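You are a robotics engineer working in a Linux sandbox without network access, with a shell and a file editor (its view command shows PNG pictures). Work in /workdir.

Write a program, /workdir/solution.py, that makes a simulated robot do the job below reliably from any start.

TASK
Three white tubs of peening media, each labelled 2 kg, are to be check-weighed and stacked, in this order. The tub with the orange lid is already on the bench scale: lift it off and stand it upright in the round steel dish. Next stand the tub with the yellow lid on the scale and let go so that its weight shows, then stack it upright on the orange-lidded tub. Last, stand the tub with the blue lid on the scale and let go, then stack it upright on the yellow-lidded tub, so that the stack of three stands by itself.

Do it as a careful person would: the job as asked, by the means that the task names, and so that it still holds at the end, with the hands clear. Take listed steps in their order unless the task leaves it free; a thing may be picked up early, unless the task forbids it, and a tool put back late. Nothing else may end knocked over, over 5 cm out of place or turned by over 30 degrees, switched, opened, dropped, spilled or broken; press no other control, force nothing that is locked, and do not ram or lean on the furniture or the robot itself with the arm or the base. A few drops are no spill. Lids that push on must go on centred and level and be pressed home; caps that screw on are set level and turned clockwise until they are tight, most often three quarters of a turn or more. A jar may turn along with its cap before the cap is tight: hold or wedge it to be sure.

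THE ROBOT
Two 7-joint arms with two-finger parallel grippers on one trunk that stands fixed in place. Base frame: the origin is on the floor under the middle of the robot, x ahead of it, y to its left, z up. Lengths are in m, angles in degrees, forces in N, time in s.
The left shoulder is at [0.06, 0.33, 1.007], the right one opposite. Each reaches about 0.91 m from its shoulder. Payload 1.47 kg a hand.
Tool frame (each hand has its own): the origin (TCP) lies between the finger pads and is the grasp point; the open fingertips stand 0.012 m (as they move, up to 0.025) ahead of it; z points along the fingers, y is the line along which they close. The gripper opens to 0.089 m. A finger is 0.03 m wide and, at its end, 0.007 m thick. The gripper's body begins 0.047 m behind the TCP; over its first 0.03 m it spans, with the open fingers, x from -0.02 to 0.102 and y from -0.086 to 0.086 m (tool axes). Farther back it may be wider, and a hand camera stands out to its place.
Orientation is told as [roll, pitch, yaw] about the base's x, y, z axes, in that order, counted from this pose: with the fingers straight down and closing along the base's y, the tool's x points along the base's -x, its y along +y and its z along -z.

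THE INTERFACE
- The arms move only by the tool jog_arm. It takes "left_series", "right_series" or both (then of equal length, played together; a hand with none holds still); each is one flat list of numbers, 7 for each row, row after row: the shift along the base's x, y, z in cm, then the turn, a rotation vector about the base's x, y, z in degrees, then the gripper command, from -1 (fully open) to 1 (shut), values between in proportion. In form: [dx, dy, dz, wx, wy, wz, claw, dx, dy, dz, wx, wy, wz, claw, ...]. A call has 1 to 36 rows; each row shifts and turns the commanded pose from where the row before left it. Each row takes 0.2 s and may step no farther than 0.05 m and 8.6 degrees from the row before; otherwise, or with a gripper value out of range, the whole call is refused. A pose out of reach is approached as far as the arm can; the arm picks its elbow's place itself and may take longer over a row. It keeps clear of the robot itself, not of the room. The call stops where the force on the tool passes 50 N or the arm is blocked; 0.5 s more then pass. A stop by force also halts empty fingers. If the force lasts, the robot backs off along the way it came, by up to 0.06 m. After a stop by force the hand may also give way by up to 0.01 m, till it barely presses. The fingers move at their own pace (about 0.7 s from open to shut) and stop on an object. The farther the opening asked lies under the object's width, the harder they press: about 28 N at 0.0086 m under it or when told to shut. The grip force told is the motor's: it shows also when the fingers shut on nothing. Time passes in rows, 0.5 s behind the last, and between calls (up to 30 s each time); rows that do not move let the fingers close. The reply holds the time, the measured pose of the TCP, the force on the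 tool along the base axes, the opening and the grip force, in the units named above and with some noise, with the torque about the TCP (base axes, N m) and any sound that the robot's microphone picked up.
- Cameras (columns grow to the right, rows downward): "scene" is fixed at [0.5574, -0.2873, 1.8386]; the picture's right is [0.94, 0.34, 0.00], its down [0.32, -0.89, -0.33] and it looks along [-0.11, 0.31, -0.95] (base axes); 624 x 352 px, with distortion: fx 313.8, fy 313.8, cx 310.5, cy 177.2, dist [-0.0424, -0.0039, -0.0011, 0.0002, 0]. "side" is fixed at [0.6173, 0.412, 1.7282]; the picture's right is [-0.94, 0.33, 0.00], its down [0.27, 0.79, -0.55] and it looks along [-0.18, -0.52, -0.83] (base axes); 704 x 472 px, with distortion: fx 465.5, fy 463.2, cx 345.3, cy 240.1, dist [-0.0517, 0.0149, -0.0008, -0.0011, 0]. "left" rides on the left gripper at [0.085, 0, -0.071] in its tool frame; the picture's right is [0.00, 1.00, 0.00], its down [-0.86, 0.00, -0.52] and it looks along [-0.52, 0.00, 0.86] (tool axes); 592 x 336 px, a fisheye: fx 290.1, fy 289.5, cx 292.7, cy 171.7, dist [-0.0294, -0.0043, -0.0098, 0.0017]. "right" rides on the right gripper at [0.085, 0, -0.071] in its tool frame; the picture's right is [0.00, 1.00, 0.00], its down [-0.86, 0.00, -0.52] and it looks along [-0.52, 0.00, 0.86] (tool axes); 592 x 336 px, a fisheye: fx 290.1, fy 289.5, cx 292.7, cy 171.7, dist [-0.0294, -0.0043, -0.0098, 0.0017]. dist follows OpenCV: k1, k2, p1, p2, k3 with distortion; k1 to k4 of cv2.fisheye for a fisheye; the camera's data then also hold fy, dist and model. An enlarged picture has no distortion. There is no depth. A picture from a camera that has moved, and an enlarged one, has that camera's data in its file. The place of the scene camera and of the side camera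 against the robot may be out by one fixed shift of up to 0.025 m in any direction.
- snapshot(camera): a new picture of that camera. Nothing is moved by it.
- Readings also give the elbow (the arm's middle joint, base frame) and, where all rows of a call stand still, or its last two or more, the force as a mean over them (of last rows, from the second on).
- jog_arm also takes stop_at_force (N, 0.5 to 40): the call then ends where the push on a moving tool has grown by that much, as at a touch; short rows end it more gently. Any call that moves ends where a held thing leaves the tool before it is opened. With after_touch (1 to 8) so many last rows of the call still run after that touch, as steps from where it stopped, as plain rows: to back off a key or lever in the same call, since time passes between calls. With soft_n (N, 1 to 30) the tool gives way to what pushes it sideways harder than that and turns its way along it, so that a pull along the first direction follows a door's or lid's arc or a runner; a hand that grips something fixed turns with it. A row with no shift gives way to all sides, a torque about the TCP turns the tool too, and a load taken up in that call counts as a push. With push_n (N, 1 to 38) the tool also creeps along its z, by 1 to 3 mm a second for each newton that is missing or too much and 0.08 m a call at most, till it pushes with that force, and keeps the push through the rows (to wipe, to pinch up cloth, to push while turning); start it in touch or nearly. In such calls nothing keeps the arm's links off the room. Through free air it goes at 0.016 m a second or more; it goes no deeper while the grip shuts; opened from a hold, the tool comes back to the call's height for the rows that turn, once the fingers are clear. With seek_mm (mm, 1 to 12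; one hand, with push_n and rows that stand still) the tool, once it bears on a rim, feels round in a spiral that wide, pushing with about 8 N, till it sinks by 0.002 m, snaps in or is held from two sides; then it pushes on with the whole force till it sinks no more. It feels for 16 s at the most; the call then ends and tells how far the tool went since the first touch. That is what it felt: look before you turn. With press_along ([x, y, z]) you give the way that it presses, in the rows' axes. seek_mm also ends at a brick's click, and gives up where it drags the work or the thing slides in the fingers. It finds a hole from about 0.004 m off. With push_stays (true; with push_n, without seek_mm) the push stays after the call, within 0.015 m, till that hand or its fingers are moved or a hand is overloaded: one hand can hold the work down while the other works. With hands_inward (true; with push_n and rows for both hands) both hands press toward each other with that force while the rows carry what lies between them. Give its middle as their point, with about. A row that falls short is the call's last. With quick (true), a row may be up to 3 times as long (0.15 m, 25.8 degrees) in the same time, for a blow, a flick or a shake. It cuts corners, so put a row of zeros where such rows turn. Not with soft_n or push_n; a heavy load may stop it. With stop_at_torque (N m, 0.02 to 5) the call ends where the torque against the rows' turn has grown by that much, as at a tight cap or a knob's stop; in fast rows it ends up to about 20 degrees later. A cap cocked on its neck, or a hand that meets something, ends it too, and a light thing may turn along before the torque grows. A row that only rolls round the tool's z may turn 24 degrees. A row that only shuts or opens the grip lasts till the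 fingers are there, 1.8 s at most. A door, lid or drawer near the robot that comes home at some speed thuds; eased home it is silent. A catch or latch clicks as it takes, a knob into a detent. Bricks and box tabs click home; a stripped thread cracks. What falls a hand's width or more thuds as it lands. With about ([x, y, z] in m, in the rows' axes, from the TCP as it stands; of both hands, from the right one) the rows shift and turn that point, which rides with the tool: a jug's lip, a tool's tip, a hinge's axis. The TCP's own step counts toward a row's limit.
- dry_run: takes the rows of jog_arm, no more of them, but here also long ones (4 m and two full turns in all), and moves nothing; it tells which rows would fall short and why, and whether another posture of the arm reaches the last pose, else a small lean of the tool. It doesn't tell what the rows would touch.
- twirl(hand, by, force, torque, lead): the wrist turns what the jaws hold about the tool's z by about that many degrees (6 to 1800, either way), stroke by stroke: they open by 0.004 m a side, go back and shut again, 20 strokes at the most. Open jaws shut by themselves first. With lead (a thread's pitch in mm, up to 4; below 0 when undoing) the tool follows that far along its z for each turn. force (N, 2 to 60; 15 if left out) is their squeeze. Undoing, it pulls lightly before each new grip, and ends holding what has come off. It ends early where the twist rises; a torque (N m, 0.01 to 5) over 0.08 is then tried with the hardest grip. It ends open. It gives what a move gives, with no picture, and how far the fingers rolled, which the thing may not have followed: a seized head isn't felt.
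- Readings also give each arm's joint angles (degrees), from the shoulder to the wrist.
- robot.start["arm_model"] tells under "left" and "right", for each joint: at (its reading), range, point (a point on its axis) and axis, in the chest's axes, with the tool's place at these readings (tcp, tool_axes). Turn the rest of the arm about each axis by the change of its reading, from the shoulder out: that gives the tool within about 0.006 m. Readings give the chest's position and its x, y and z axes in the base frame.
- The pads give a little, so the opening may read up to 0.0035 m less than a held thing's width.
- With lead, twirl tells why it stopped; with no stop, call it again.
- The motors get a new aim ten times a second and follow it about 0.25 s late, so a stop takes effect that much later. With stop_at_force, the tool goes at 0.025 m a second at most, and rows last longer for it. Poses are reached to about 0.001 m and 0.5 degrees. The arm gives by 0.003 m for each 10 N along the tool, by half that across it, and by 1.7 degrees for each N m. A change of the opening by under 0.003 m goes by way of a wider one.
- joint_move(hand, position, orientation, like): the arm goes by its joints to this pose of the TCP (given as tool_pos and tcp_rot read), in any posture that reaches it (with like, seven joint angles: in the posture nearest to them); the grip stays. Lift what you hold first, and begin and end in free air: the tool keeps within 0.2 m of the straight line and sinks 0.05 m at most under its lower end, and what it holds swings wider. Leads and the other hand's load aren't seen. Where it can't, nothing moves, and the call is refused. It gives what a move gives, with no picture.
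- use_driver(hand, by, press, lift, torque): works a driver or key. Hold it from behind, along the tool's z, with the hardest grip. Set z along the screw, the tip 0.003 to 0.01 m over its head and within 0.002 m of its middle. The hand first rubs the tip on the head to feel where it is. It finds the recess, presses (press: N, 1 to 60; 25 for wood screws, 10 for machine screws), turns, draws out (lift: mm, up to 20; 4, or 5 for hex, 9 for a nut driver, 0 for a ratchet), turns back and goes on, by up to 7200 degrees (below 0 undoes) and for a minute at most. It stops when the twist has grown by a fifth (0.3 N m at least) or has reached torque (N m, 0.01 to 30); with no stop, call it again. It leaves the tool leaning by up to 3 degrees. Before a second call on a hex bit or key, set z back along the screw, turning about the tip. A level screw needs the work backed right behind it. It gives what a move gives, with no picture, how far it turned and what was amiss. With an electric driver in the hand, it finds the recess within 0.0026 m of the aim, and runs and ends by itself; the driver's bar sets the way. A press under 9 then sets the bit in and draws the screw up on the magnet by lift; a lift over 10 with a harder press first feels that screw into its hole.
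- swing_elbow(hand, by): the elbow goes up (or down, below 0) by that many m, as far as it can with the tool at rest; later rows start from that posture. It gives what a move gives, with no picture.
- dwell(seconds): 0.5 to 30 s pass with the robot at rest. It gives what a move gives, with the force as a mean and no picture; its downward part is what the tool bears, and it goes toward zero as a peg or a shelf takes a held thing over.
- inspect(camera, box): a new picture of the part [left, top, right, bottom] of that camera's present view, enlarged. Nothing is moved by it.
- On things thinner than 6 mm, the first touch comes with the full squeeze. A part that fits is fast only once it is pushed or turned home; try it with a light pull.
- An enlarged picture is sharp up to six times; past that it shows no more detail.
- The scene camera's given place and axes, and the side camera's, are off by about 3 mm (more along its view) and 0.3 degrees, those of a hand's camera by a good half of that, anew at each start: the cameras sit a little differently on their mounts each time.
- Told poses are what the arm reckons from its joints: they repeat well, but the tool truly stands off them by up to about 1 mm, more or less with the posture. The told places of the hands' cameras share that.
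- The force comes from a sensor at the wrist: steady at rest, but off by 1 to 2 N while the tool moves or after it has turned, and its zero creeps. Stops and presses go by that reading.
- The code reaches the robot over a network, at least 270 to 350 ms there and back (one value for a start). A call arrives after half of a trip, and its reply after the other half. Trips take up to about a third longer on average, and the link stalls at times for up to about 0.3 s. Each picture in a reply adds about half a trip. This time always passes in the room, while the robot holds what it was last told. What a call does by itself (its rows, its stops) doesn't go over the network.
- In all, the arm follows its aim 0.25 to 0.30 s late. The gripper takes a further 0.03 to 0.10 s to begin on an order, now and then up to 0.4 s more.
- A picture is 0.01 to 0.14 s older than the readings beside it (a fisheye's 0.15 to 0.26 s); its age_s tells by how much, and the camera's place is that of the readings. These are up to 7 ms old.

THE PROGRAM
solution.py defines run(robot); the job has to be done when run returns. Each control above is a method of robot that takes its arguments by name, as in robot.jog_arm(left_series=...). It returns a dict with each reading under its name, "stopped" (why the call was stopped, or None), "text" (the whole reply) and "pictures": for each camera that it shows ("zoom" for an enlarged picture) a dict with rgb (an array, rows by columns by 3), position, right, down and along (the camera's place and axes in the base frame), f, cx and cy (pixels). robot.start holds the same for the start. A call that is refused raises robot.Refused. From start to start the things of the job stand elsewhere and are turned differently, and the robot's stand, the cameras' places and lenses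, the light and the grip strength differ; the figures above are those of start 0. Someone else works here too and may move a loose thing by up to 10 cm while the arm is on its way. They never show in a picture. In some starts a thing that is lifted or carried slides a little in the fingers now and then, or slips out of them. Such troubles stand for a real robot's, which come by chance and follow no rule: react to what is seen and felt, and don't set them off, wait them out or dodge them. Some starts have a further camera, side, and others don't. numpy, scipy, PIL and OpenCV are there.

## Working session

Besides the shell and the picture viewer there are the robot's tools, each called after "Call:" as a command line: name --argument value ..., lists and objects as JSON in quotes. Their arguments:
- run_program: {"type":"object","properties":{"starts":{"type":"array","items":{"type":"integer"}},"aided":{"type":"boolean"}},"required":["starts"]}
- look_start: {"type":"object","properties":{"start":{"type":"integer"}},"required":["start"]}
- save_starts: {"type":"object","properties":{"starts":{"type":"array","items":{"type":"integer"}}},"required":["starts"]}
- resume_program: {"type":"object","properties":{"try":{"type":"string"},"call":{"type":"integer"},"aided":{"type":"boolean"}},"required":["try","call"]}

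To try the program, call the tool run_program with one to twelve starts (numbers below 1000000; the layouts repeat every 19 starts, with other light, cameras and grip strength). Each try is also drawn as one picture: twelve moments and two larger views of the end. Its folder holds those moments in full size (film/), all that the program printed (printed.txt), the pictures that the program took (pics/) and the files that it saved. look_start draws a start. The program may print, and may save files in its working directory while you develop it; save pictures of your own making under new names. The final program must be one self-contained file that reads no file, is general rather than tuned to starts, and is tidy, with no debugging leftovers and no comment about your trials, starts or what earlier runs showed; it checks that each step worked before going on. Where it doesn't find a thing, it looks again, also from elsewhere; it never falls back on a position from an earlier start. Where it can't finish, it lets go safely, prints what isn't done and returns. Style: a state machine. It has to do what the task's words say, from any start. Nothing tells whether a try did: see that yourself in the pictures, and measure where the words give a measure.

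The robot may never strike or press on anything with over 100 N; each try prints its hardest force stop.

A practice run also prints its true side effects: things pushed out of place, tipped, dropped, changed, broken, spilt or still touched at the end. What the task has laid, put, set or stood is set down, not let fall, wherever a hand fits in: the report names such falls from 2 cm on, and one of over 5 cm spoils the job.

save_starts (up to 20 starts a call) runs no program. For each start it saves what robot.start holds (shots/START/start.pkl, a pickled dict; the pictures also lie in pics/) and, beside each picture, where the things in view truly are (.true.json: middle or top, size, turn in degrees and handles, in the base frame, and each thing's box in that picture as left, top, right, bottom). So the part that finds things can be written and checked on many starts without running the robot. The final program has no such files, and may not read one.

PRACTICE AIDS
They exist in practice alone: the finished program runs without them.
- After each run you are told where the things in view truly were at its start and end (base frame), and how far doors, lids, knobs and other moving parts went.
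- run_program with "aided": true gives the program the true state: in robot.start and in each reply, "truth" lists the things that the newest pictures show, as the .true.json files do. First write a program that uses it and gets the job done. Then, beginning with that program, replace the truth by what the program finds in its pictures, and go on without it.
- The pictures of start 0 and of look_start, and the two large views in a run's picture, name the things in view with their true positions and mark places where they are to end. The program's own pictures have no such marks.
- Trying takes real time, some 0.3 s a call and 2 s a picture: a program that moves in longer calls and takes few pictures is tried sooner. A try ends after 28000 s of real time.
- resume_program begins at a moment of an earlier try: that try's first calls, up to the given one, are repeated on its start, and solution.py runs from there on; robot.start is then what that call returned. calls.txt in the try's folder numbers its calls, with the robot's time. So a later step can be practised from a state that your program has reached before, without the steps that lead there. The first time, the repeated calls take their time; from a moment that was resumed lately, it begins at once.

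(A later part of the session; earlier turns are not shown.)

```bash
cd /workdir && cat mk.sh && wc -l src/*.py && cat src/a_head.py src/b_see.py
```

```text
#!/bin/bash
cd /workdir
cat src/a_head.py src/b_see.py src/b_shape.py src/c_plan.py src/d_hands.py src/e_job.py > final.py
if [ "$1" = dev ]; then cat final.py src/z_dev.py > solution.py; else cp final.py solution.py; fi
python3 -c "import ast;ast.parse(open('solution.py').read())" && wc -l solution.py
   43 src/a_head.py
  117 src/b_see.py
   61 src/b_shape.py
  239 src/c_plan.py
  121 src/d_hands.py
  330 src/e_job.py
   64 src/x_aided.py
   54 src/z_dev.py
 1029 total
"""Check-weigh three 2 kg tubs and stack them in the steel dish.

A tub is heavier than one hand's payload and its body is wider than the gripper opens, so both
hands pinch its lid side by side and share the weight.  The program is a state machine (see Job).
Lengths are in m, angles in degrees and forces in N; places are in the base frame.
"""
from dataclasses import dataclass, replace
from itertools import product

import cv2
import numpy as np
from scipy.optimize import least_squares
from scipy.spatial.transform import Rotation

HANDS = ("left", "right")
UP = np.array([0.0, 0.0, 1.0])
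FINGERS_DOWN = np.diag([-1.0, 1.0, -1.0])
OPEN, SHUT = -1.0, 1.0

TUB_HEIGHT = 0.120
TUB_RADIUS = 0.048
TUB_WEIGHT = 20.3
LID_RADIUS = 0.0404
LID_BAND = 0.020
DISH_RADIUS = 0.074
DISH_HEIGHT = 0.042
DISH_FLOOR = 0.014
SCALE_HEIGHT = 0.018
PAYLOAD = 14.4


def unit(azimuth):
    a = np.radians(azimuth)
    return np.array([np.cos(a), np.sin(a), 0.0])


def apart(a, b):
    """Horizontal distance between two places."""
    return float(np.hypot(a[0] - b[0], a[1] - b[1]))


def at_height(place, z):
    return np.array([place[0], place[1], z])


# ---------------------------------------------------------------------------------------------
# Seeing: the lids by their colour and outline, the dish and the scale by their edges
# ---------------------------------------------------------------------------------------------

LID_HUES = {"orange": (5, 27), "yellow": (34, 64), "blue": (206, 232)}
WORKSPACE = np.array([[0.28, -0.60, 0.80], [0.85, 0.60, 1.35]])


class View:
    """A picture of a hand's fisheye camera."""

    def __init__(self, picture):
        self.position = np.array(picture["position"], float)
        self.axes = np.array([picture["right"], picture["down"], picture["along"]], float)
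        self.matrix = np.array([[picture["f"], 0, picture["cx"]], [0, picture["fy"], picture["cy"]], [0, 0, 1]])
        self.dist = np.array(picture["dist"], float)
        rgb = cv2.GaussianBlur(np.asarray(picture["rgb"], np.float32) / 255, (0, 0), 0.8)
        _, saturation, value = cv2.split(cv2.cvtColor(rgb, cv2.COLOR_RGB2HSV))
        greys = rgb[(saturation < 0.4) & (value > 0.2) & (value < 0.9)]
        self.rgb = rgb / np.median(greys / greys.mean(axis=1, keepdims=True), axis=0)
        self.hsv = cv2.cvtColor(self.rgb, cv2.COLOR_RGB2HSV)
        self.masks = {colour: self.mask(*hues) for colour, hues in LID_HUES.items()}

    def pixels(self, points):
        local = (points - self.position) @ self.axes.T
        out = np.hypot(local[..., 0], local[..., 1]) + 1e-12
        angle = np.arctan2(out, local[..., 2])
        bent = angle * np.polyval([*self.dist[::-1], 1], angle ** 2)
        pixels = local[..., :2] * (bent / out)[..., None] * self.matrix.diagonal()[:2] + self.matrix[:2, 2]
        return np.where(angle[..., None] < 1.03, pixels, -100.0).astype(np.float32)

    def rays(self, pixels):
        flat = cv2.fisheye.undistortPoints(np.array(pixels, float)[None], self.matrix, self.dist)[0]
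        rays = np.column_stack([flat, np.ones(len(flat))]) @ self.axes
        return rays / np.linalg.norm(rays, axis=1, keepdims=True)

    def sample(self, image, points):
        """An image's values at a grid of points in space; nan where they are out of view."""
        return cv2.remap(image.astype(np.float32), self.pixels(points), None, cv2.INTER_LINEAR,
                         borderValue=(np.nan,) * 3)

    def mask(self, low, high):
        hue, saturation, value = cv2.split(self.hsv)
        chroma = saturation * value * ((hue > low) & (hue < high) & (saturation > 0.33) & (value > 0.12))
        mask = chroma > 0.4 * cv2.dilate(chroma, np.ones((5, 5), np.uint8))
        return cv2.morphologyEx(mask.astype(np.uint8), cv2.MORPH_OPEN, np.ones((3, 3), np.uint8))

    def outlines(self, colour):
        """The rays along the outline of each patch of a lid's colour."""
        mask = self.masks[colour]
        found = []
        for contour in cv2.findContours(mask, cv2.RETR_EXTERNAL, cv2.CHAIN_APPROX_NONE)[0]:
            points = contour[:, 0]
            points = points[np.all((points > 1) & (points < np.array(mask.shape[::-1]) - 2), axis=1)]
            if len(points) > 50 and cv2.contourArea(contour) > 300:
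                rays = self.rays(points[::1 + len(points) // 150])
                found += [rays] if rays[:, 2].max() < -0.2 else []
        return found


def lid_misses(lid, eye, rays):
    """Where each ray passes nearest to the axis of a lid, counted from that axis."""
    slope = rays[:, :2] / -rays[:, 2:]
    start = eye[:2] + slope * (eye[2] - lid[2]) - lid[:2]
    depth = np.clip(-np.sum(start * slope, axis=1) / (np.sum(slope ** 2, axis=1) + 1e-9), 0, LID_BAND)
    return start + slope * depth[:, None]


def fit_lid(guess, eye, rays, free):
    """The lid that an outline follows best.  Only a free one may change its height."""
    def lid(values):
        return np.array([*values, guess[2]][:3])

    def residuals(values):
        return np.linalg.norm(lid_misses(lid(values), eye, rays), axis=1) - LID_RADIUS

    values = guess[:3 if free else 2]
    for scale in (0.004, 0.001):
        values = least_squares(residuals, values, loss="cauchy", f_scale=scale, x_scale=0.01, max_nfev=30).x
    return lid(values)


def lid_support(lid, view, rays, colour):
    """The share of a lid's rim that an outline follows; 0 if the patch is not such a lid."""
    misses = lid_misses(lid, view.position, rays)
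    off = np.linalg.norm(misses, axis=1) - LID_RADIUS
    slack = 0.001 + 0.004 * np.linalg.norm(lid - view.position)
    on_rim = misses[np.abs(off) < slack]
    share = len(np.unique(np.degrees(np.arctan2(on_rim[:, 1], on_rim[:, 0])) // 15)) / 24
    top = lid + np.array([[r * LID_RADIUS * unit(a) for a in range(0, 360, 15)] for r in (0.2, 0.45, 0.65, 0.85)])
    coloured = view.sample(view.masks[colour], top) > 0.5
    _, saturation, value = np.moveaxis(view.sample(view.hsv, top), -1, 0)
    bare = np.mean(~coloured & (value > 0.4) & (saturation < 0.22))
    glare = 0.05 + 0.7 * max(share - 0.7, 0)
    return share if coloured.mean() > 0.4 and bare < glare and np.mean(off > 3 * slack) < 0.2 else 0.0


def find_lid(views, colour, height=None):
    """The middle of the top of an upright tub's lid, or None.  With its height given, half its rim will do."""
    free = height is None
    sightings = []
    for view in views:
        for rays in view.outlines(colour):
            aim = rays.mean(axis=0) / np.linalg.norm(rays.mean(axis=0))
            size = np.percentile(np.arccos(np.clip(rays @ aim, -1, 1)), 75)
            distance = LID_RADIUS / np.tan(size) if free else (height - view.position[2]) / aim[2]
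            lid = fit_lid(view.position + distance * aim, view.position, rays, free)
            if np.all((lid > WORKSPACE[0]) & (lid < WORKSPACE[1])):
                support = lid_support(lid, view, rays, colour)
                if support > (0.7 if free else 0.45):
                    sightings.append((support, lid))
    if not sightings:
        return None
    best = max(sightings, key=lambda sighting: sighting[0])[1]
    return np.mean([lid for _, lid in sightings if np.linalg.norm(lid - best) < 0.02], axis=0)
```

```bash
cd /workdir && cat src/b_shape.py src/c_plan.py
```

```text
def circle(x, y, radius):
    """Points along an edge and the edge's normals there, as complex numbers."""
    normals = np.exp(1j * np.arange(0, 2 * np.pi, 0.001 / radius))
    return np.array([x + 1j * y + radius * normals, normals])


def rectangle(x, y, depth, width, corner):
    sides = [(normal * (out + 1j * along) + x + 1j * y, normal)
             for normals, out, half in (((1, -1), depth / 2, width / 2), ((1j, -1j), width / 2, depth / 2))
             for normal in normals for along in np.arange(corner - half, half - corner, 0.001)]
    return np.array(sides).T


# Each shape's edges (with their depth under its top and their weight), the turns to try and the least score.
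SHAPES = {
    "dish": ([(circle(0, 0, DISH_RADIUS), 0.0, 0.5),
              (circle(0, 0, 0.062), DISH_HEIGHT - DISH_FLOOR, 0.5)], [0], 0.52),
    "scale": ([(rectangle(0, 0, 0.218, 0.168, 0.012), 0.0, 0.5),
               (rectangle(-0.086, 0, 0.025, 0.06, 0.001), 0.0, 0.3),
               (circle(-0.086, -0.056, 0.009), 0.0, 0.2)], range(-39, 40, 3), 0.45),
}
CELL = 0.002


def edge_map(views, xs, ys, z):
    """The edges seen in a level plane: twice their direction as a complex number, 1 long where clear."""
    grid = np.stack(np.broadcast_arrays(xs[:, None], ys[None], z), axis=-1)
    fields = []
    for view in views:
        plan = cv2.GaussianBlur(view.sample(np.log(view.rgb + 0.05), grid), (5, 5), 0.9)
        slope_x, slope_y = np.gradient(plan, axis=(0, 1))
        strength = 1 / (np.sum(slope_x ** 2 + slope_y ** 2, axis=2) + 0.03 ** 2)
        lids = cv2.dilate(view.sample(view.masks["orange"] | view.masks["yellow"], grid), np.ones((5, 5))) > 0
        fields.append(np.where(lids, np.nan, strength) * np.sum((slope_x + 1j * slope_y) ** 2, axis=2))
    return np.nansum(fields, axis=0) / np.maximum(np.sum(~np.isnan(fields), axis=0), 1)


def find_shape(views, name, height, near=None):
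    """The middle of a shape's top, or None."""
    edges, turns, most = SHAPES[name]
    low, high = WORKSPACE if near is None else (near - 0.15, near + 0.15)
    reach = int(0.14 / CELL)
    xs, ys = (np.arange(low[i] - reach * CELL, high[i] + reach * CELL, CELL) for i in (0, 1))
    fields = {depth: edge_map(views, xs, ys, height - depth) for depth in {edge[1] for edge in edges}}
    best = None
    for turn in turns:
        kernels = {depth: np.zeros((2 * reach + 1,) * 2, complex) for depth in fields}
        for edge, depth, weight in edges:
            points, normals = edge * np.exp(1j * np.radians(turn))
            cells = np.rint(np.array([points.real, points.imag]) / CELL).astype(int) + reach
            np.add.at(kernels[depth], tuple(cells), normals ** 2 * weight / len(points))
        score = sum(cv2.filter2D(part(fields[depth]).astype(np.float32), -1, part(kernels[depth]).astype(np.float32))
                    for depth in fields for part in (np.real, np.imag))[reach:-reach, reach:-reach]
        if score.max() > most:
            most = score.max()
            cells = np.argwhere(score > 0.93 * most)
            cells = cells[np.linalg.norm(cells - np.unravel_index(score.argmax(), score.shape), axis=1) < 4]
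            best = np.array([*(low[:2] + CELL * cells.mean(axis=0)), height])
    return best


# ---------------------------------------------------------------------------------------------
# Planning: how the two hands stand about a lid, and which ways are free and in reach
# ---------------------------------------------------------------------------------------------

PAD_CORNER = np.array([0.015, 0.0, 0.016])  # the pads' leading corner, in the tool frame
PAD_BACK = 0.011                            # it bears this far short of the lid's diameter
PAD_DEPTH = 0.012                           # and at most this far under the lid's top
SHOULDER_DEPTH = 0.032                      # the pads' lower corner stays above the tub's shoulder
HOVER_RISE, HOVER_SPREAD = 0.055, 0.02      # where the hands wait over a lid


def box_points(x, y, z):
    axes = [np.linspace(lo, hi, int(np.ceil((hi - lo) / 0.018)) + 1) for lo, hi in (x, y, z)]
    return np.array([p for p in product(*axes) if any(v in (a[0], a[-1]) for v, a in zip(p, axes))])


def hand_outline():
    """Points on the outside of an open hand and its wrist, in the tool frame."""
    parts = [box_points((-0.056, -0.03), (-0.016, 0.016), (-0.116, -0.077))]
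    for side in (-1, 1):
        parts.append(box_points((-0.015, 0.015), sorted((side * 0.044, side * 0.055)), (-0.035, 0.012)))
        parts.append(box_points((-0.012, 0.012), sorted((side * 0.05, side * 0.068)), (-0.045, -0.022)))
        parts.append(box_points((-0.007, 0.007), sorted((side * 0.07, side * 0.087)), (-0.075, -0.045)))
    for back in np.linspace(0.047, 0.15, 7):
        half = np.interp(back, (0.047, 0.15), (0.023, 0.038))
        parts.append([(x, y, -back) for x in (-half, half) for y in np.linspace(-0.045, 0.045, 7)])
        parts.append([(x, y, -back) for x in (-0.018, 0, 0.018) for y in (-0.053, 0.053)])
    for back in np.arange(0.165, 0.30, 0.02):
        parts.append([0.043 * unit(a) - back * UP for a in range(0, 360, 30)])
    return np.vstack(parts)


def hand_pose(azimuth, tilt, spread):
    """The TCP, counted from the middle of a lid's top, and the tool's axes."""
    out, tilt = unit(azimuth), np.radians(tilt)
    z = -out * np.sin(tilt) - UP * np.cos(tilt)
    x = UP * np.sin(tilt) - out * np.cos(tilt)
    axes = np.column_stack([x, np.cross(z, x), z])
    depth = min(PAD_DEPTH, SHOULDER_DEPTH - 2 * PAD_CORNER[0] * np.sin(tilt))
    return (PAD_BACK + spread) * out - depth * UP - axes @ PAD_CORNER, axes


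@dataclass(frozen=True)
class Stance:
    """Both hands about one point, the middle of a lid's top.

    Each hand lies toward its azimuth from that point, tilted from the vertical, with its camera
    on top and its fingers closing level.  spread draws the hands apart from where they grip.
    """
    centre: np.ndarray
    azimuth: np.ndarray
    tilt: np.ndarray
    spread: float = 0.0

    def pose(self, i):
        tcp, axes = hand_pose(self.azimuth[i], self.tilt[i], self.spread)
        return self.centre + tcp, axes

    def at(self, centre):
        return replace(self, centre=np.array(centre, float))

    def shifted(self, by):
        return self.at(self.centre + by)

    def hover(self):
        return replace(self, centre=self.centre + HOVER_RISE * UP, spread=HOVER_SPREAD)

    def toward(self, other, share):
        return Stance(*(a + (b - a) * share for a, b in zip(vars(self).values(), vars(other).values())))

    def distance(self, other):
        """About how far the hands travel from here to there."""
        turn = np.hypot(other.azimuth - self.azimuth, other.tilt - self.tilt).max()
        return np.linalg.norm(other.centre - self.centre) + abs(other.spread - self.spread) + 0.004 * turn


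@dataclass(frozen=True)
class Column:
    """An upright round obstacle."""
    top: np.ndarray
    radius: float

    def distance(self, points):
        out = np.hypot(points[..., 0] - self.top[0], points[..., 1] - self.top[1]) - self.radius
        over = points[..., 2] - self.top[2]
        return np.where((out > 0) & (over > 0), np.hypot(out, over), np.maximum(out, over))


def tub_columns(lid):
    return [Column(lid, LID_RADIUS), Column(lid - 0.028 * UP, TUB_RADIUS)]


class Planner:
    """Rates stances by their room to spare: distance to the obstacles and reach left in the arms."""

    HEADINGS = np.arange(45, 151, 5)   # the left hand's azimuths; the right hand's are their negatives
    TILTS = np.arange(30, 56, 5)
    MOST_SKEW = 20                     # further from facing each other, the hands' fingers would meet
    LEAST_FAN = 90                     # with a smaller sum of tilts, their cameras would
    AMPLE = 0.03

    def __init__(self, start):
        self.outline = hand_outline()
        self.arms = []
        for hand in HANDS:
            model = start["arm_model"][hand]
            point, tcp = np.array(model["point"]), np.array(model["tcp"])
            along = np.array(model["tool_axes"][2])
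            behind = (tcp - point[5]) @ along
            self.arms.append(dict(
                shoulder=np.array(start["chest position"]) + point[1],
                length=np.linalg.norm(point[3] - point[1]) + np.linalg.norm(point[5] - point[3]) - 0.008,
                behind=behind, offset=np.linalg.norm(tcp - point[5] - behind * along)))
        self.grid = []
        for sign in (1, -1):
            poses = [hand_pose(sign * a, t, 0.0) for a, t in product(self.HEADINGS, self.TILTS)]
            outward = np.repeat([unit(sign * a) for a in self.HEADINGS], len(self.TILTS), axis=0)
            self.grid.append((np.array([p[0] for p in poses]), np.array([p[1] for p in poses]), outward))

    def hand_room(self, i, tcp, axes, obstacles):
        """The room of hand i at each of these poses."""
        arm, along = self.arms[i], axes[:, :, 2]
        knuckle = tcp - arm["behind"] * along
        inward = arm["shoulder"] - knuckle
        inward -= np.sum(inward * along, axis=1, keepdims=True) * along
        wrist = knuckle + arm["offset"] * inward / np.linalg.norm(inward, axis=1, keepdims=True)
        room = arm["length"] - np.linalg.norm(wrist - arm["shoulder"], axis=1)
        points = tcp[:, None] + self.outline @ axes.transpose(0, 2, 1)
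        for obstacle in obstacles:
            room = np.minimum.reduce([room, obstacle.distance(points).min(axis=1), obstacle.distance(wrist) - 0.05])
        return room

    def room(self, way, obstacles):
        """The least room on the way through these stances."""
        stances = [a.toward(b, share) for a, b in zip(way, way[1:])
                   for share in np.linspace(0, 1, 2 + int(a.distance(b) / 0.015))]
        return min(self.hand_room(i, *map(np.array, zip(*(s.pose(i) for s in stances))), obstacles).min()
                   for i in (0, 1))

    def strain(self, room):
        return (np.maximum(self.AMPLE - room, 0) / 0.01) ** 3

    def grips(self):
        """Each way to hold a lid: the skew between the hands in heading steps, their tilts' indices, a cost."""
        steps = self.MOST_SKEW // 5
        for skew, (l, left), (r, right) in product(range(-steps, steps + 1), *[list(enumerate(self.TILTS))] * 2):
            if left + right >= self.LEAST_FAN:
                yield skew, l, r, 0.1 * skew ** 2 + 0.008 * (left - right) ** 2 + (max(left, right) > 50)

    def stance(self, centre, heading, grip, spread=0.0):
        left = self.HEADINGS[heading]
        return Stance(np.array(centre, float), np.array([left, left - 180.0 - 5 * grip[0]]),
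                      self.TILTS[list(grip[1:3])].astype(float), spread)

    def strains(self, centre, spread, grips, obstacles):
        """The strain of each grip at each heading, at one place."""
        rooms = [self.hand_room(i, centre + tcp + spread * outward, axes, obstacles).reshape(len(self.HEADINGS), -1)
                 for i, (tcp, axes, outward) in enumerate(self.grid)]
        skew, left, right = np.array([grip[:3] for grip in grips]).T[:, :, None]
        heading = np.arange(len(self.HEADINGS))[None]
        facing = (180 - 2 * self.HEADINGS[0]) // 5 - heading + skew
        known = (facing >= 0) & (facing < len(self.HEADINGS))
        room = np.minimum(rooms[0][heading, left], rooms[1][np.where(known, facing, 0), right])
        return self.strain(np.where(known, room, -1.0))

    def view(self, centre, spread, obstacles):
        """The easiest stance about a point, for looking."""
        grips = list(self.grips())
        cost = self.strains(centre, spread, grips, obstacles) + np.array([grip[3] for grip in grips])[:, None]
        grip, heading = np.unravel_index(np.argmin(cost + 1e-3 * (self.HEADINGS - 95) ** 2), cost.shape)
        return self.stance(centre, heading, grips[grip], spread)

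    @staticmethod
    def routes(source, goal, obstacles, bench):
        """Lines for the lid to follow from source to goal: straight, or bowed toward the robot."""
        def height(a, b):
            line = np.linspace(a, b, 40)[:, :2]
            under = [o.top[2] for o in obstacles
                     if np.hypot(*(line - o.top[:2]).T).min() < o.radius + TUB_RADIUS + 0.01]
            return max([bench + SCALE_HEIGHT] + under) + TUB_HEIGHT + 0.018

        fronts = [(source[0], goal[0]), (source[0] - 0.04, goal[0]), (source[0] - 0.04, goal[0] - 0.04)]
        for o in obstacles:
            if (o.top[1] - source[1]) * (o.top[1] - goal[1]) < 0 and apart(o.top, goal) > 0.05:
                front = o.top[0] - o.radius - TUB_RADIUS - 0.012
                fronts.append((min(source[0], front), min(goal[0], front)))
        for first, second in fronts:
            corners = [source, np.array([first, *source[1:]]), np.array([second, *goal[1:]]), goal]
            legs = [height(a, b) for a, b in zip(corners, corners[1:])]
            heights = [max(legs[0], source[2] + 0.012), max(legs[:2]), max(legs[1:]), max(legs[2], goal[2] + 0.015)]
            corners = [source] + [at_height(c, z) for c, z in zip(corners, heights)] + [goal]
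            line = [source]
            for a, b in zip(corners, corners[1:]):
                line += list(np.linspace(a, b, 1 + int(np.ceil(np.linalg.norm(b - a) / 0.07)))[1:])
            yield line

    def carry(self, source, goal, obstacles, bench):
        """The best stances in which to take a lid from source to goal, and their least room."""
        grips = list(self.grips())
        turning = 0.03 * (np.arange(len(self.HEADINGS))[None] - np.arange(len(self.HEADINGS))[:, None]) ** 2
        turning += 0.1 * (turning > 0)
        hovers = [self.strains(end + HOVER_RISE * UP, HOVER_SPREAD, grips, obstacles) for end in (source, goal)]
        best = None
        for line in self.routes(source, goal, obstacles, bench):
            cost = hovers[0] + np.array([grip[3] for grip in grips])[:, None]
            came_from = []
            for k, centre in enumerate(line):
                straight = k in (0, 1, len(line) - 1)
                options = cost[:, None, :] + (np.where(turning > 0, np.inf, 0) if straight else turning)
                came_from.append(options.argmin(axis=2))
                cost = options.min(axis=2) + self.strains(centre, 0.0, grips, obstacles)
            cost = cost + hovers[1]
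            grip, heading = np.unravel_index(np.argmin(cost), cost.shape)
            effort = cost[grip, heading] + sum(np.linalg.norm(b - a) * (5 + 200 * (a[2] - bench - TUB_HEIGHT))
                                               for a, b in zip(line, line[1:]))
            way = []
            for centre, earlier in zip(line[::-1], came_from[::-1]):
                way.insert(0, self.stance(centre, heading, grips[grip]))
                heading = earlier[grip, heading]
            if best is None or effort < best[0]:
                best = effort, way
        way = best[1]
        return way, self.room([way[0].hover(), *way, way[-1].hover()], obstacles)

    def transit(self, here, there, obstacles):
        """A way for the empty hands from one stance to another, and its least room."""
        ways = []
        for rise, back in product((0.0, 0.04, 0.08, 0.14), (0.0, 0.05, 0.1, 0.16)):
            height = max(here.centre[2], there.centre[2]) + rise
            first, second = (s.at(at_height(s.centre, height) - [back, 0, 0]) for s in (here, there))
            ways += [[here, first, second, there], [here, first, first.at(second.centre), second, there]]
        ways = [[here, there]] + ways
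        rooms = [self.room(way, obstacles) for way in ways]
        costs = [self.strain(room) + 3 * sum(a.distance(b) for a, b in zip(way, way[1:]))
                 for way, room in zip(ways, rooms)]
        best = int(np.argmin(costs))
        return ways[best], rooms[best]
```

```bash
cd /workdir && cat src/d_hands.py
```

```text
# ---------------------------------------------------------------------------------------------
# Moving: both hands together, along a line of stances
# ---------------------------------------------------------------------------------------------

class Hands:
    """Turns stances into rows of jog_arm, and keeps the newest readings."""

    ROW_TIME = 0.2
    MOST_ROWS = 33

    def __init__(self, robot):
        self.robot = robot
        self.reading = robot.start
        self.claw = OPEN
        self.stance = None
        self.aim = self.poses()
        self.trim = 0.0
        self.zero = np.zeros((2, 3))

    def poses(self):
        return [(np.array(self.reading[f"{hand}_tool_pos"]),
                 Rotation.from_euler("xyz", self.reading[f"{hand}_tcp_rot"], degrees=True).as_matrix() @ FINGERS_DOWN)
                for hand in HANDS]

    def forces(self):
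        return np.array([self.reading.get(f"{hand}_mean force", self.reading[f"{hand}_contact_force"])
                         for hand in HANDS]) - self.zero

    def loads(self):
        """The weight that each hand bears."""
        return -self.forces()[:, 2]

    def gaps(self):
        return np.array([self.reading[f"{hand}_finger_gap"] for hand in HANDS])

    def holding(self):
        return self.claw == SHUT and self.gaps().max() > 0.06

    def tare(self):
        self.zero = self.forces() + self.zero

    def send(self, targets, **options):
        """One call through these pairs of poses.  Returns whether the hands got to the last."""
        series = {}
        for i, hand in enumerate(HANDS):
            line = [self.aim[i]] + [target[i] for target in targets]
            series[f"{hand}_series"] = [
                float(value) for (p, r), (q, s) in zip(line, line[1:])
                for value in (*(100 * (q - p)), *Rotation.from_matrix(s @ r.T).as_rotvec(degrees=True), self.claw)]
        self.reading = self.robot.jog_arm(**series, **options)
        miss = max(np.linalg.norm(pose[0] - target[0]) for pose, target in zip(self.poses(), targets[-1]))
        arrived = not self.reading["stopped"] and miss < 0.008
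        self.aim = targets[-1] if arrived else self.poses()
        return arrived

    def targets(self, stance):
        return [(stance.pose(i)[0] + sign * self.trim * UP, stance.pose(i)[1]) for i, sign in enumerate((1, -1))]

    def measured_stance(self, like):
        """The stance of this shape that lies nearest to where the hands are."""
        return like.shifted(np.mean([pose[0] - like.pose(i)[0] for i, pose in enumerate(self.poses())], axis=0))

    def swing_to(self, stance):
        """Bring the hands into a stance from any poses in free air."""
        goals = self.targets(stance)
        turns = [Rotation.from_matrix(goal[1] @ aim[1].T).as_rotvec() for goal, aim in zip(goals, self.aim)]
        count = 1 + int(max(max(np.linalg.norm(goal[0] - aim[0]) / 0.025, np.degrees(np.linalg.norm(turn)) / 6)
                            for goal, aim, turn in zip(goals, self.aim, turns)))
        targets = [[(aim[0] + share * (goal[0] - aim[0]), Rotation.from_rotvec(share * turn).as_matrix() @ aim[1])
                    for goal, aim, turn in zip(goals, self.aim, turns)] for share in np.linspace(0, 1, count + 1)[1:]]
        self.stance = stance
        return all(self.send(targets[k:k + self.MOST_ROWS]) for k in range(0, count, self.MOST_ROWS))

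    def follow(self, way, speed, **options):
        """Go through these stances, starting and ending gently.  Returns whether the hands arrived."""
        way = [self.stance, *way]
        marks = np.cumsum([0.0] + [a.distance(b) + 1e-9 for a, b in zip(way, way[1:])])
        calls = int(np.ceil(marks[-1] / (speed * self.ROW_TIME * (self.MOST_ROWS - 4))))
        for start, end in zip(np.arange(calls) * marks[-1] / calls, np.arange(1, calls + 1) * marks[-1] / calls):
            count = 2 + int(np.ceil((end - start) / (speed * self.ROW_TIME)))
            pace = np.minimum(np.minimum(np.arange(1, count + 1), np.arange(count, 0, -1)), 3)
            stances = []
            for mark in start + (end - start) * np.cumsum(pace) / pace.sum():
                k = min(np.searchsorted(marks, mark, side="right") - 1, len(way) - 2)
                stances.append(way[k].toward(way[k + 1], (mark - marks[k]) / (marks[k + 1] - marks[k])))
            if self.send([self.targets(s) for s in stances + stances[-1:] * 3], **options):
                self.stance = stances[-1]
                continue
            here = self.poses()
            nearest = min([self.stance] + stances,
                          key=lambda s: sum(np.linalg.norm(s.pose(i)[0] - here[i][0]) for i in (0, 1)))
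            self.stance = self.measured_stance(nearest)
            return False
        return True

    def hold(self, rows=4):
        self.send([self.targets(self.stance)] * rows)

    def wait(self, seconds):
        self.reading = self.robot.dwell(seconds=seconds)

    def shut(self):
        self.claw = SHUT
        self.hold(6)

    def open(self):
        self.claw = OPEN
        for _ in range(3):
            if self.gaps().min() < 0.087:
                self.hold(5)
        self.trim = 0.0

    def share_load(self):
        """Have the hand that bears too much held a little lower from now on.  Returns whether one does."""
        left, right = self.loads()
        uneven = max(left, right) > 0.88 * PAYLOAD
        if uneven:
            self.trim = np.clip(self.trim - 0.0001 * (left - right), -0.003, 0.003)
        return uneven
```

```bash
cd /workdir && cat src/e_job.py src/z_dev.py
```

```text
# ---------------------------------------------------------------------------------------------
# The job
# ---------------------------------------------------------------------------------------------

class Scene:
    """What is known of the bench: its height and the middle of each thing's top."""

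    HEIGHTS = {"dish": DISH_HEIGHT, "scale": SCALE_HEIGHT}
    MACHINE_BEHIND_SCALE = 0.26

    def __init__(self):
        self.bench = None
        self.places = {}

    def missing(self):
        return [name for name in (*LID_HUES, *SHAPES) if name not in self.places]

    def obstacles(self, but=None):
        columns = [column for colour in LID_HUES if colour in self.places and colour != but
                   for column in tub_columns(self.places[colour])]
        if "dish" in self.places:
            columns.append(Column(self.places["dish"], DISH_RADIUS))
        if "scale" in self.places:
            columns.append(Column(self.places["scale"] + [self.MACHINE_BEHIND_SCALE + 50, 0, 2], 50))
        return columns

    def seat(self, support):
        """Where a tub's lid is to be when the tub stands on this support."""
        place = self.places[support]
        if support == "dish":
            return at_height(place, self.bench + DISH_FLOOR + TUB_HEIGHT)
        if support == "scale":
            from_dish = (place - self.places["dish"]) / apart(place, self.places["dish"])
            return at_height(place + 0.015 * from_dish, self.bench + SCALE_HEIGHT + TUB_HEIGHT)
        return place + TUB_HEIGHT * UP

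    def stands(self, tub, support, within):
        lid, seat = self.places[tub], self.seat(support)
        return apart(lid, seat) < within and abs(lid[2] - seat[2]) < 0.007

    def covered(self, name):
        place = self.places[name]
        return any(apart(lid, place) < 0.07 and lid[2] > place[2] + 0.06
                   for other, lid in self.places.items() if other in LID_HUES)

    def spot(self, views, name):
        """A thing's place as seen from afar, where the heights at which it can stand are tried in turn."""
        if name in SHAPES:
            return find_shape(views, name, self.bench + self.HEIGHTS[name], self.places.get(name))
        if name in self.places:
            return find_lid(views, name, self.places[name][2])
        lid = find_lid(views, name)
        tiers = [round((lid[2] - self.bench) / TUB_HEIGHT)] if lid is not None else [1]
        return find_lid(views, name, self.bench + DISH_FLOOR + max(tiers[0], 1) * TUB_HEIGHT)

    def survey(self, views):
        """Add the things that are missing."""
        if self.bench is None:
            lid = find_lid(views, "orange")
            if lid is None:
                return
            self.bench = lid[2] - TUB_HEIGHT - SCALE_HEIGHT
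        for name in self.missing():
            place = self.spot(views, name)
            if place is not None:
                self.places[name] = place

    def watch(self, views, but):
        """Take note of the other tubs that have been moved.  Returns whether there are any."""
        moved = False
        for colour in LID_HUES:
            if colour not in but and colour in self.places and not self.covered(colour):
                lid = self.spot(views, colour)
                if lid is not None and 0.015 < apart(lid, self.places[colour]) < 0.2:
                    self.move(colour, lid)
                    moved = True
        return moved

    def move(self, name, place):
        """A tub found elsewhere at its old height has taken along what it stood on."""
        old = self.places[name]
        if name in LID_HUES and abs(place[2] - old[2]) < 0.008:
            place = at_height(place, old[2])
            for other, under in self.places.items():
                if under[2] < old[2] and apart(under, old) < 0.03:
                    self.places[other] = under + place - old
        self.places[name] = place


class GiveUp(Exception):
    """The job cannot be finished; the text says why."""


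class Job:
    """The state machine.  Each state is a method that returns the next state, or None at the end.

    search -> next_step -> check_goal -> approach -> grip -> lift -> carry -> lower -> release -> verify
    A step that fails in any state comes back to next_step and is begun anew from fresh pictures.
    """

    STEPS = (("orange", "dish"), ("yellow", "scale"), ("yellow", "orange"), ("blue", "scale"), ("blue", "yellow"))
    MOST_TRIES = 8
    VIEWPOINTS = ((0.48, 0.0, 1.22), (0.50, -0.16, 1.22), (0.50, 0.16, 1.22), (0.55, -0.08, 1.27), (0.55, 0.08, 1.27),
                  (0.44, -0.28, 1.22), (0.44, 0.28, 1.22))
    REST = Stance(np.array([0.40, 0.0, 1.27]), np.array([100.0, -100.0]), np.array([45.0, 45.0]), 0.08)

    def __init__(self, robot):
        self.robot = robot
        self.hands = Hands(robot)
        self.planner = Planner(robot.start)
        self.scene = Scene()
        self.done = 0              # how many of the steps are done
        self.tries = [0] * (len(self.STEPS) + 1)
        self.tub = self.support = None
        self.way = []              # the stances in which the tub is carried
        self.reached = 0           # the index of the last of them that it has reached
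        self.returning = False     # it is on its way back to where it was picked up
        self.set_down = False      # it was lowered onto its support before it was let go

    def run(self):
        state = self.begin
        try:
            while state:
                state = state()
            print("Done: the tubs are weighed and stand stacked in the dish.")
        except (GiveUp, self.robot.Refused) as reason:
            self.let_go_safely()
            left = [f"stand the {tub}-lidded tub on the {support}{'-lidded tub' * (support in LID_HUES)}"
                    for tub, support in self.STEPS[min(self.done, len(self.STEPS) - 1):]]
            print(f"Stopped: {reason}. Not done: {'; '.join(left)}.")

    # Helpers

    def look(self):
        return [View(self.robot.snapshot(camera=hand)["pictures"][hand]) for hand in HANDS]

    def go(self, stance):
        """Move the empty hands, keeping clear of all that is known."""
        way, _ = self.planner.transit(self.hands.stance, stance, self.scene.obstacles())
        return self.hands.follow(way[1:], 0.15)

    def plan(self):
        self.way, room = self.planner.carry(self.scene.places[self.tub], self.scene.seat(self.support),
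                                            self.scene.obstacles(but=self.tub), self.scene.bench)
        return room > 0

    def lose(self, name):
        """Forget where a thing is and search for it, beginning over its last place."""
        place = self.scene.places.pop(name)
        return lambda: self.search(first=[at_height(place - [0.02, 0, 0], max(place[2], self.scene.bench + 0.2) + 0.1)])

    def let_go_safely(self):
        if self.hands.holding():
            self.feel_down(self.scene.bench + TUB_HEIGHT)
        self.hands.open()
        if self.hands.stance is not None:
            self.hands.follow([self.hands.stance.hover()], 0.06)
            self.go(self.REST)

    def feel_down(self, height):
        """Lower the tub, to a little under this height at most.  Returns whether something took its weight."""
        hands = self.hands
        for _ in range(60):
            load, above = hands.loads().sum(), hands.stance.centre[2] - height
            if load < 0.22 * TUB_WEIGHT or above < -0.01:
                break
            if load > 0.8 * TUB_WEIGHT and above > 0.005:
                hands.follow([hands.stance.shifted((0.002 - above) * UP)], 0.025, stop_at_force=6)
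            else:
                hands.follow([hands.stance.shifted(-0.0017 * UP)], 0.025)
        return hands.holding() and hands.loads().sum() < 0.22 * TUB_WEIGHT

    def goal_moved(self, views):
        place = self.scene.spot(views, self.support)
        limit = 0.03 if self.support == "scale" else 0.008
        return place is not None and apart(place, self.scene.places[self.support]) > limit

    # States

    def begin(self):
        self.hands.swing_to(replace(self.REST, centre=np.array(self.VIEWPOINTS[0])))
        return self.search

    def search(self, first=()):
        for centre in (*first, *self.VIEWPOINTS):
            centre = np.array(centre)
            tops = [top[2] + 0.1 for top in self.scene.places.values() if apart(top, centre) < 0.12]
            self.go(self.planner.view(at_height(centre, max([centre[2]] + tops)), 0.06, self.scene.obstacles()))
            self.scene.survey(self.look())
            if not self.scene.missing():
                return self.next_step
        names = [f"upright {name}-lidded tub" if name in LID_HUES else name for name in self.scene.missing()]
        raise GiveUp("I see no " + " and no ".join(names))

    def next_step(self):
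        for index, (tub, support) in enumerate(self.STEPS[:self.done]):
            if support != "scale" and not self.scene.stands(tub, support, 0.025):
                self.done = index
                break
        self.tries[self.done] += 1
        if self.tries[self.done] > self.MOST_TRIES:
            raise GiveUp("a step has failed too often")
        if self.done == len(self.STEPS):
            return self.finish
        self.tub, self.support = self.STEPS[self.done]
        return self.approach if self.scene.covered(self.support) else self.check_goal

    def check_goal(self):
        """Measure the support from straight above, while the hands are empty."""
        scene, support = self.scene, self.support
        over = scene.seat(support) + HOVER_RISE * UP
        self.go(self.way[-1].hover() if self.plan() else self.planner.view(over, HOVER_SPREAD, scene.obstacles()))
        views = self.look()
        scene.watch(views, but=[support])
        place = find_lid(views, support) if support in LID_HUES else scene.spot(views, support)
        if place is None:
            return self.lose(support)
        moved = np.linalg.norm(place - scene.places[support]) > 0.015
        scene.move(support, place)
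        return self.next_step if moved else self.approach

    def approach(self):
        """Hover over the tub and measure it."""
        scene = self.scene
        over = scene.places[self.tub] + HOVER_RISE * UP
        self.go(self.way[0].hover() if self.plan() else self.planner.view(over, HOVER_SPREAD, scene.obstacles()))
        views = self.look()
        scene.watch(views, but=[self.tub])
        lid = find_lid(views, self.tub)
        if lid is None:
            return self.lose(self.tub)
        moved = apart(lid, scene.places[self.tub]) > 0.025
        scene.places[self.tub] = lid
        if moved:
            return self.next_step
        if apart(lid, scene.places["scale"]) < 0.04:
            scene.bench = lid[2] - TUB_HEIGHT - SCALE_HEIGHT
        if not self.plan():
            raise GiveUp(f"the hands have no room at the {self.tub}-lidded tub")
        return self.grip

    def grip(self):
        hands = self.hands
        if self.go(self.way[0].hover()) and hands.follow([self.way[0]], 0.025, stop_at_force=6):
            lid = find_lid(self.look(), self.tub, self.way[0].centre[2])
            if lid is not None and apart(lid, hands.stance.centre) < 0.004:
                hands.tare()
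                hands.shut()
                if np.all(np.abs(hands.gaps() - 0.0775) < 0.004):
                    return self.lift
        self.set_down = False
        return self.release

    def lift(self):
        self.reached, self.returning, self.set_down = 0, False, False
        self.hands.follow([self.way[0].shifted(0.008 * UP)], 0.015)
        if self.hands.loads().sum() < 0.6 * TUB_WEIGHT:
            return self.release
        for _ in range(3):
            if self.hands.share_load():
                self.hands.hold()
        return self.carry

    def carry(self):
        """Go on by one stretch, then check the hold and, when it comes into view, the support."""
        hands, way, last = self.hands, self.way, len(self.way) - 2
        lookout = max([0] + [k for k in range(last) if apart(way[k].centre, way[-1].centre) > 0.11])
        end = min(self.reached + 3, lookout if self.reached < lookout else last)
        arrived = hands.follow(way[self.reached + 1:end + 1], 0.08)
        if hands.loads().sum() < 0.5 * TUB_WEIGHT and not hands.holding():
            return self.release
        if not arrived:
            self.reached = min(range(self.reached, end + 1), key=lambda k: hands.stance.distance(way[k]))
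            return self.lower if self.returning else self.turn_back
        self.reached = end
        hands.share_load()
        if end in (lookout, last) and not self.returning and self.goal_moved(self.look()):
            return self.turn_back
        return self.lower if end == last else self.carry

    def turn_back(self):
        self.way = [self.hands.stance, *self.way[max(self.reached, 1)::-1]]
        self.reached, self.returning = 0, True
        return self.carry

    def lower(self):
        hands, seat = self.hands, self.way[-1].centre
        lid = find_lid(self.look(), self.tub)
        slid = np.zeros(3) if lid is None else lid - hands.stance.centre
        if self.reached == len(self.way) - 2:
            hands.follow([hands.stance.at(at_height(seat - slid, hands.stance.centre[2]))], 0.025)
        height = self.scene.bench + TUB_HEIGHT if self.returning else seat[2] - slid[2]
        rests = self.feel_down(height)
        if self.returning or not hands.holding():
            return self.release
        self.set_down = rests and hands.stance.centre[2] - height < 0.01
        return self.release if self.set_down else self.turn_back

    def release(self):
        self.scene.places[self.tub] = self.hands.stance.centre
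        self.hands.open()
        self.hands.follow([self.hands.stance.hover()], 0.05)
        return self.verify

    def verify(self):
        """Look where the tub has come to stand."""
        if self.support == "scale":
            self.hands.wait(2.0)
        lid = find_lid(self.look(), self.tub)
        if lid is None:
            return self.lose(self.tub)
        self.scene.places[self.tub] = lid
        within = 0.02 if self.support == "scale" else 0.005 + 0.003 * self.tries[self.done]
        if self.set_down and self.scene.stands(self.tub, self.support, within):
            self.done += 1
        return self.next_step

    def finish(self):
        """Draw the hands back and see that the stack stands by itself."""
        self.go(self.REST)
        lid = self.scene.spot(self.look(), "blue")
        if lid is None or apart(lid, self.scene.places["blue"]) > 0.015:
            return self.lose("blue")
        return None


def run(robot):
    Job(robot).run()


# ---- development logging ----
def _dev():
    import json, builtins, traceback
    NAMES={'coarse steel shot tub':'orange','fine steel shot tub':'yellow','ceramic bead tub':'blue','steel parts dish':'dish','bench scale':'scale'}
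    G={}
    def log(*a):
        builtins.print(*a,file=G['f'],flush=True)
    def mm(v): return None if v is None else [int(round(x*1000)) for x in v]
    class Proxy:
        def __init__(s,r): s._r=r; s.start=r.start; s.Refused=r.Refused; s.n=0; s.truth(r.start)
        def truth(s,r):
            for t in r.get('truth',[]):
                k=NAMES.get(t['name'])
                if k:
                    p=np.array([*t['centre'][:2],t['foot_top_z'][1]]); old=G['W'].get(k); G['W'][k]=p; G['tilt'][k]=t.get('tilt')
                    j=G.get('job')
                    if old is not None and j and np.linalg.norm(old-p)>0.004 and not (k==j.tub and j.hands.claw==SHUT): log('   !! MOVED',k,mm(old),mm(p),'tilt',t.get('tilt'))
        def __getattr__(s,name):
            f=getattr(s._r,name)
            def g(**kw):
                r=f(**kw); s.n+=1; j=G.get('job'); s.truth(r)
                if name=='snapshot':
                    G['looks'].append(dict(tag=G['state']+' '+str(j.tub if G['state'] not in('check_goal',) else j.support),cam=kw['camera'],W={k:list(v) for k,v in G['W'].items()},centre=list(j.hands.stance.centre),n=s.n))
                else:
                    h=j.hands; fo=(np.array([r.get(f"{x}_mean force", r[f"{x}_contact_force"]) for x in HANDS])-h.zero).round(1).tolist()
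                    tcp=np.mean([r[f'{x}_tool_pos'] for x in HANDS],axis=0)
                    extra=[l for l in r['text'].split('\n') if l and not l.startswith(('left','right','clock','chest','stopped','truth'))]
                    held=f"true {mm(G['W'][j.tub])} tilt {G['tilt'][j.tub]}" if h.claw==SHUT and 'truth' in r else ''
                    log(f"    #{s.n} t={r['clock']} tcp{mm(tcp)} F{fo} gap {r['left_finger_gap']} {r['right_finger_gap']} trim {h.trim*1000:.1f} {held} {(r['stopped'] or '')[:75]} {str(extra)[:150] if extra else ''}")
                return r
            return g
    def wrap(name):
        f=getattr(Job,name)
        def g(s,*a,**k):
            G['state']=name; G['seq'].append(name)
            log(name,s.tub,s.support,'done',s.done,*((s.way[0].azimuth,s.way[0].tilt,len(s.way)) if name=='grip' else ()))
            before=dict(s.scene.places); r=f(s,*a,**k)
            for key,p in s.scene.places.items():
                if key not in before or np.abs(before[key]-p).max()>1e-6: log('   sees',key,mm(p),'err',mm(p-G['W'][key]) if key in G['W'] else '')
            return r
        setattr(Job,name,g)
    for n in 'begin search next_step check_goal approach grip lift carry turn_back lower release verify finish let_go_safely make_room'.split():
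        if hasattr(Job,n): wrap(n)
    def run(robot):
        G.update(f=open('log.txt','w'),W={},tilt={},looks=[],state='',seq=[])
        p=Proxy(robot); G['job']=j=Job(p)
        try: j.run()
        except Exception: log(traceback.format_exc()); builtins.print(traceback.format_exc()[-600:])
        json.dump(G['looks'],open('log.json','w'))
        builtins.print('tries',j.tries,{k:G['seq'].count(k) for k in('search','turn_back')},'t',j.hands.reading['clock'])
    return run
run=_dev()
```

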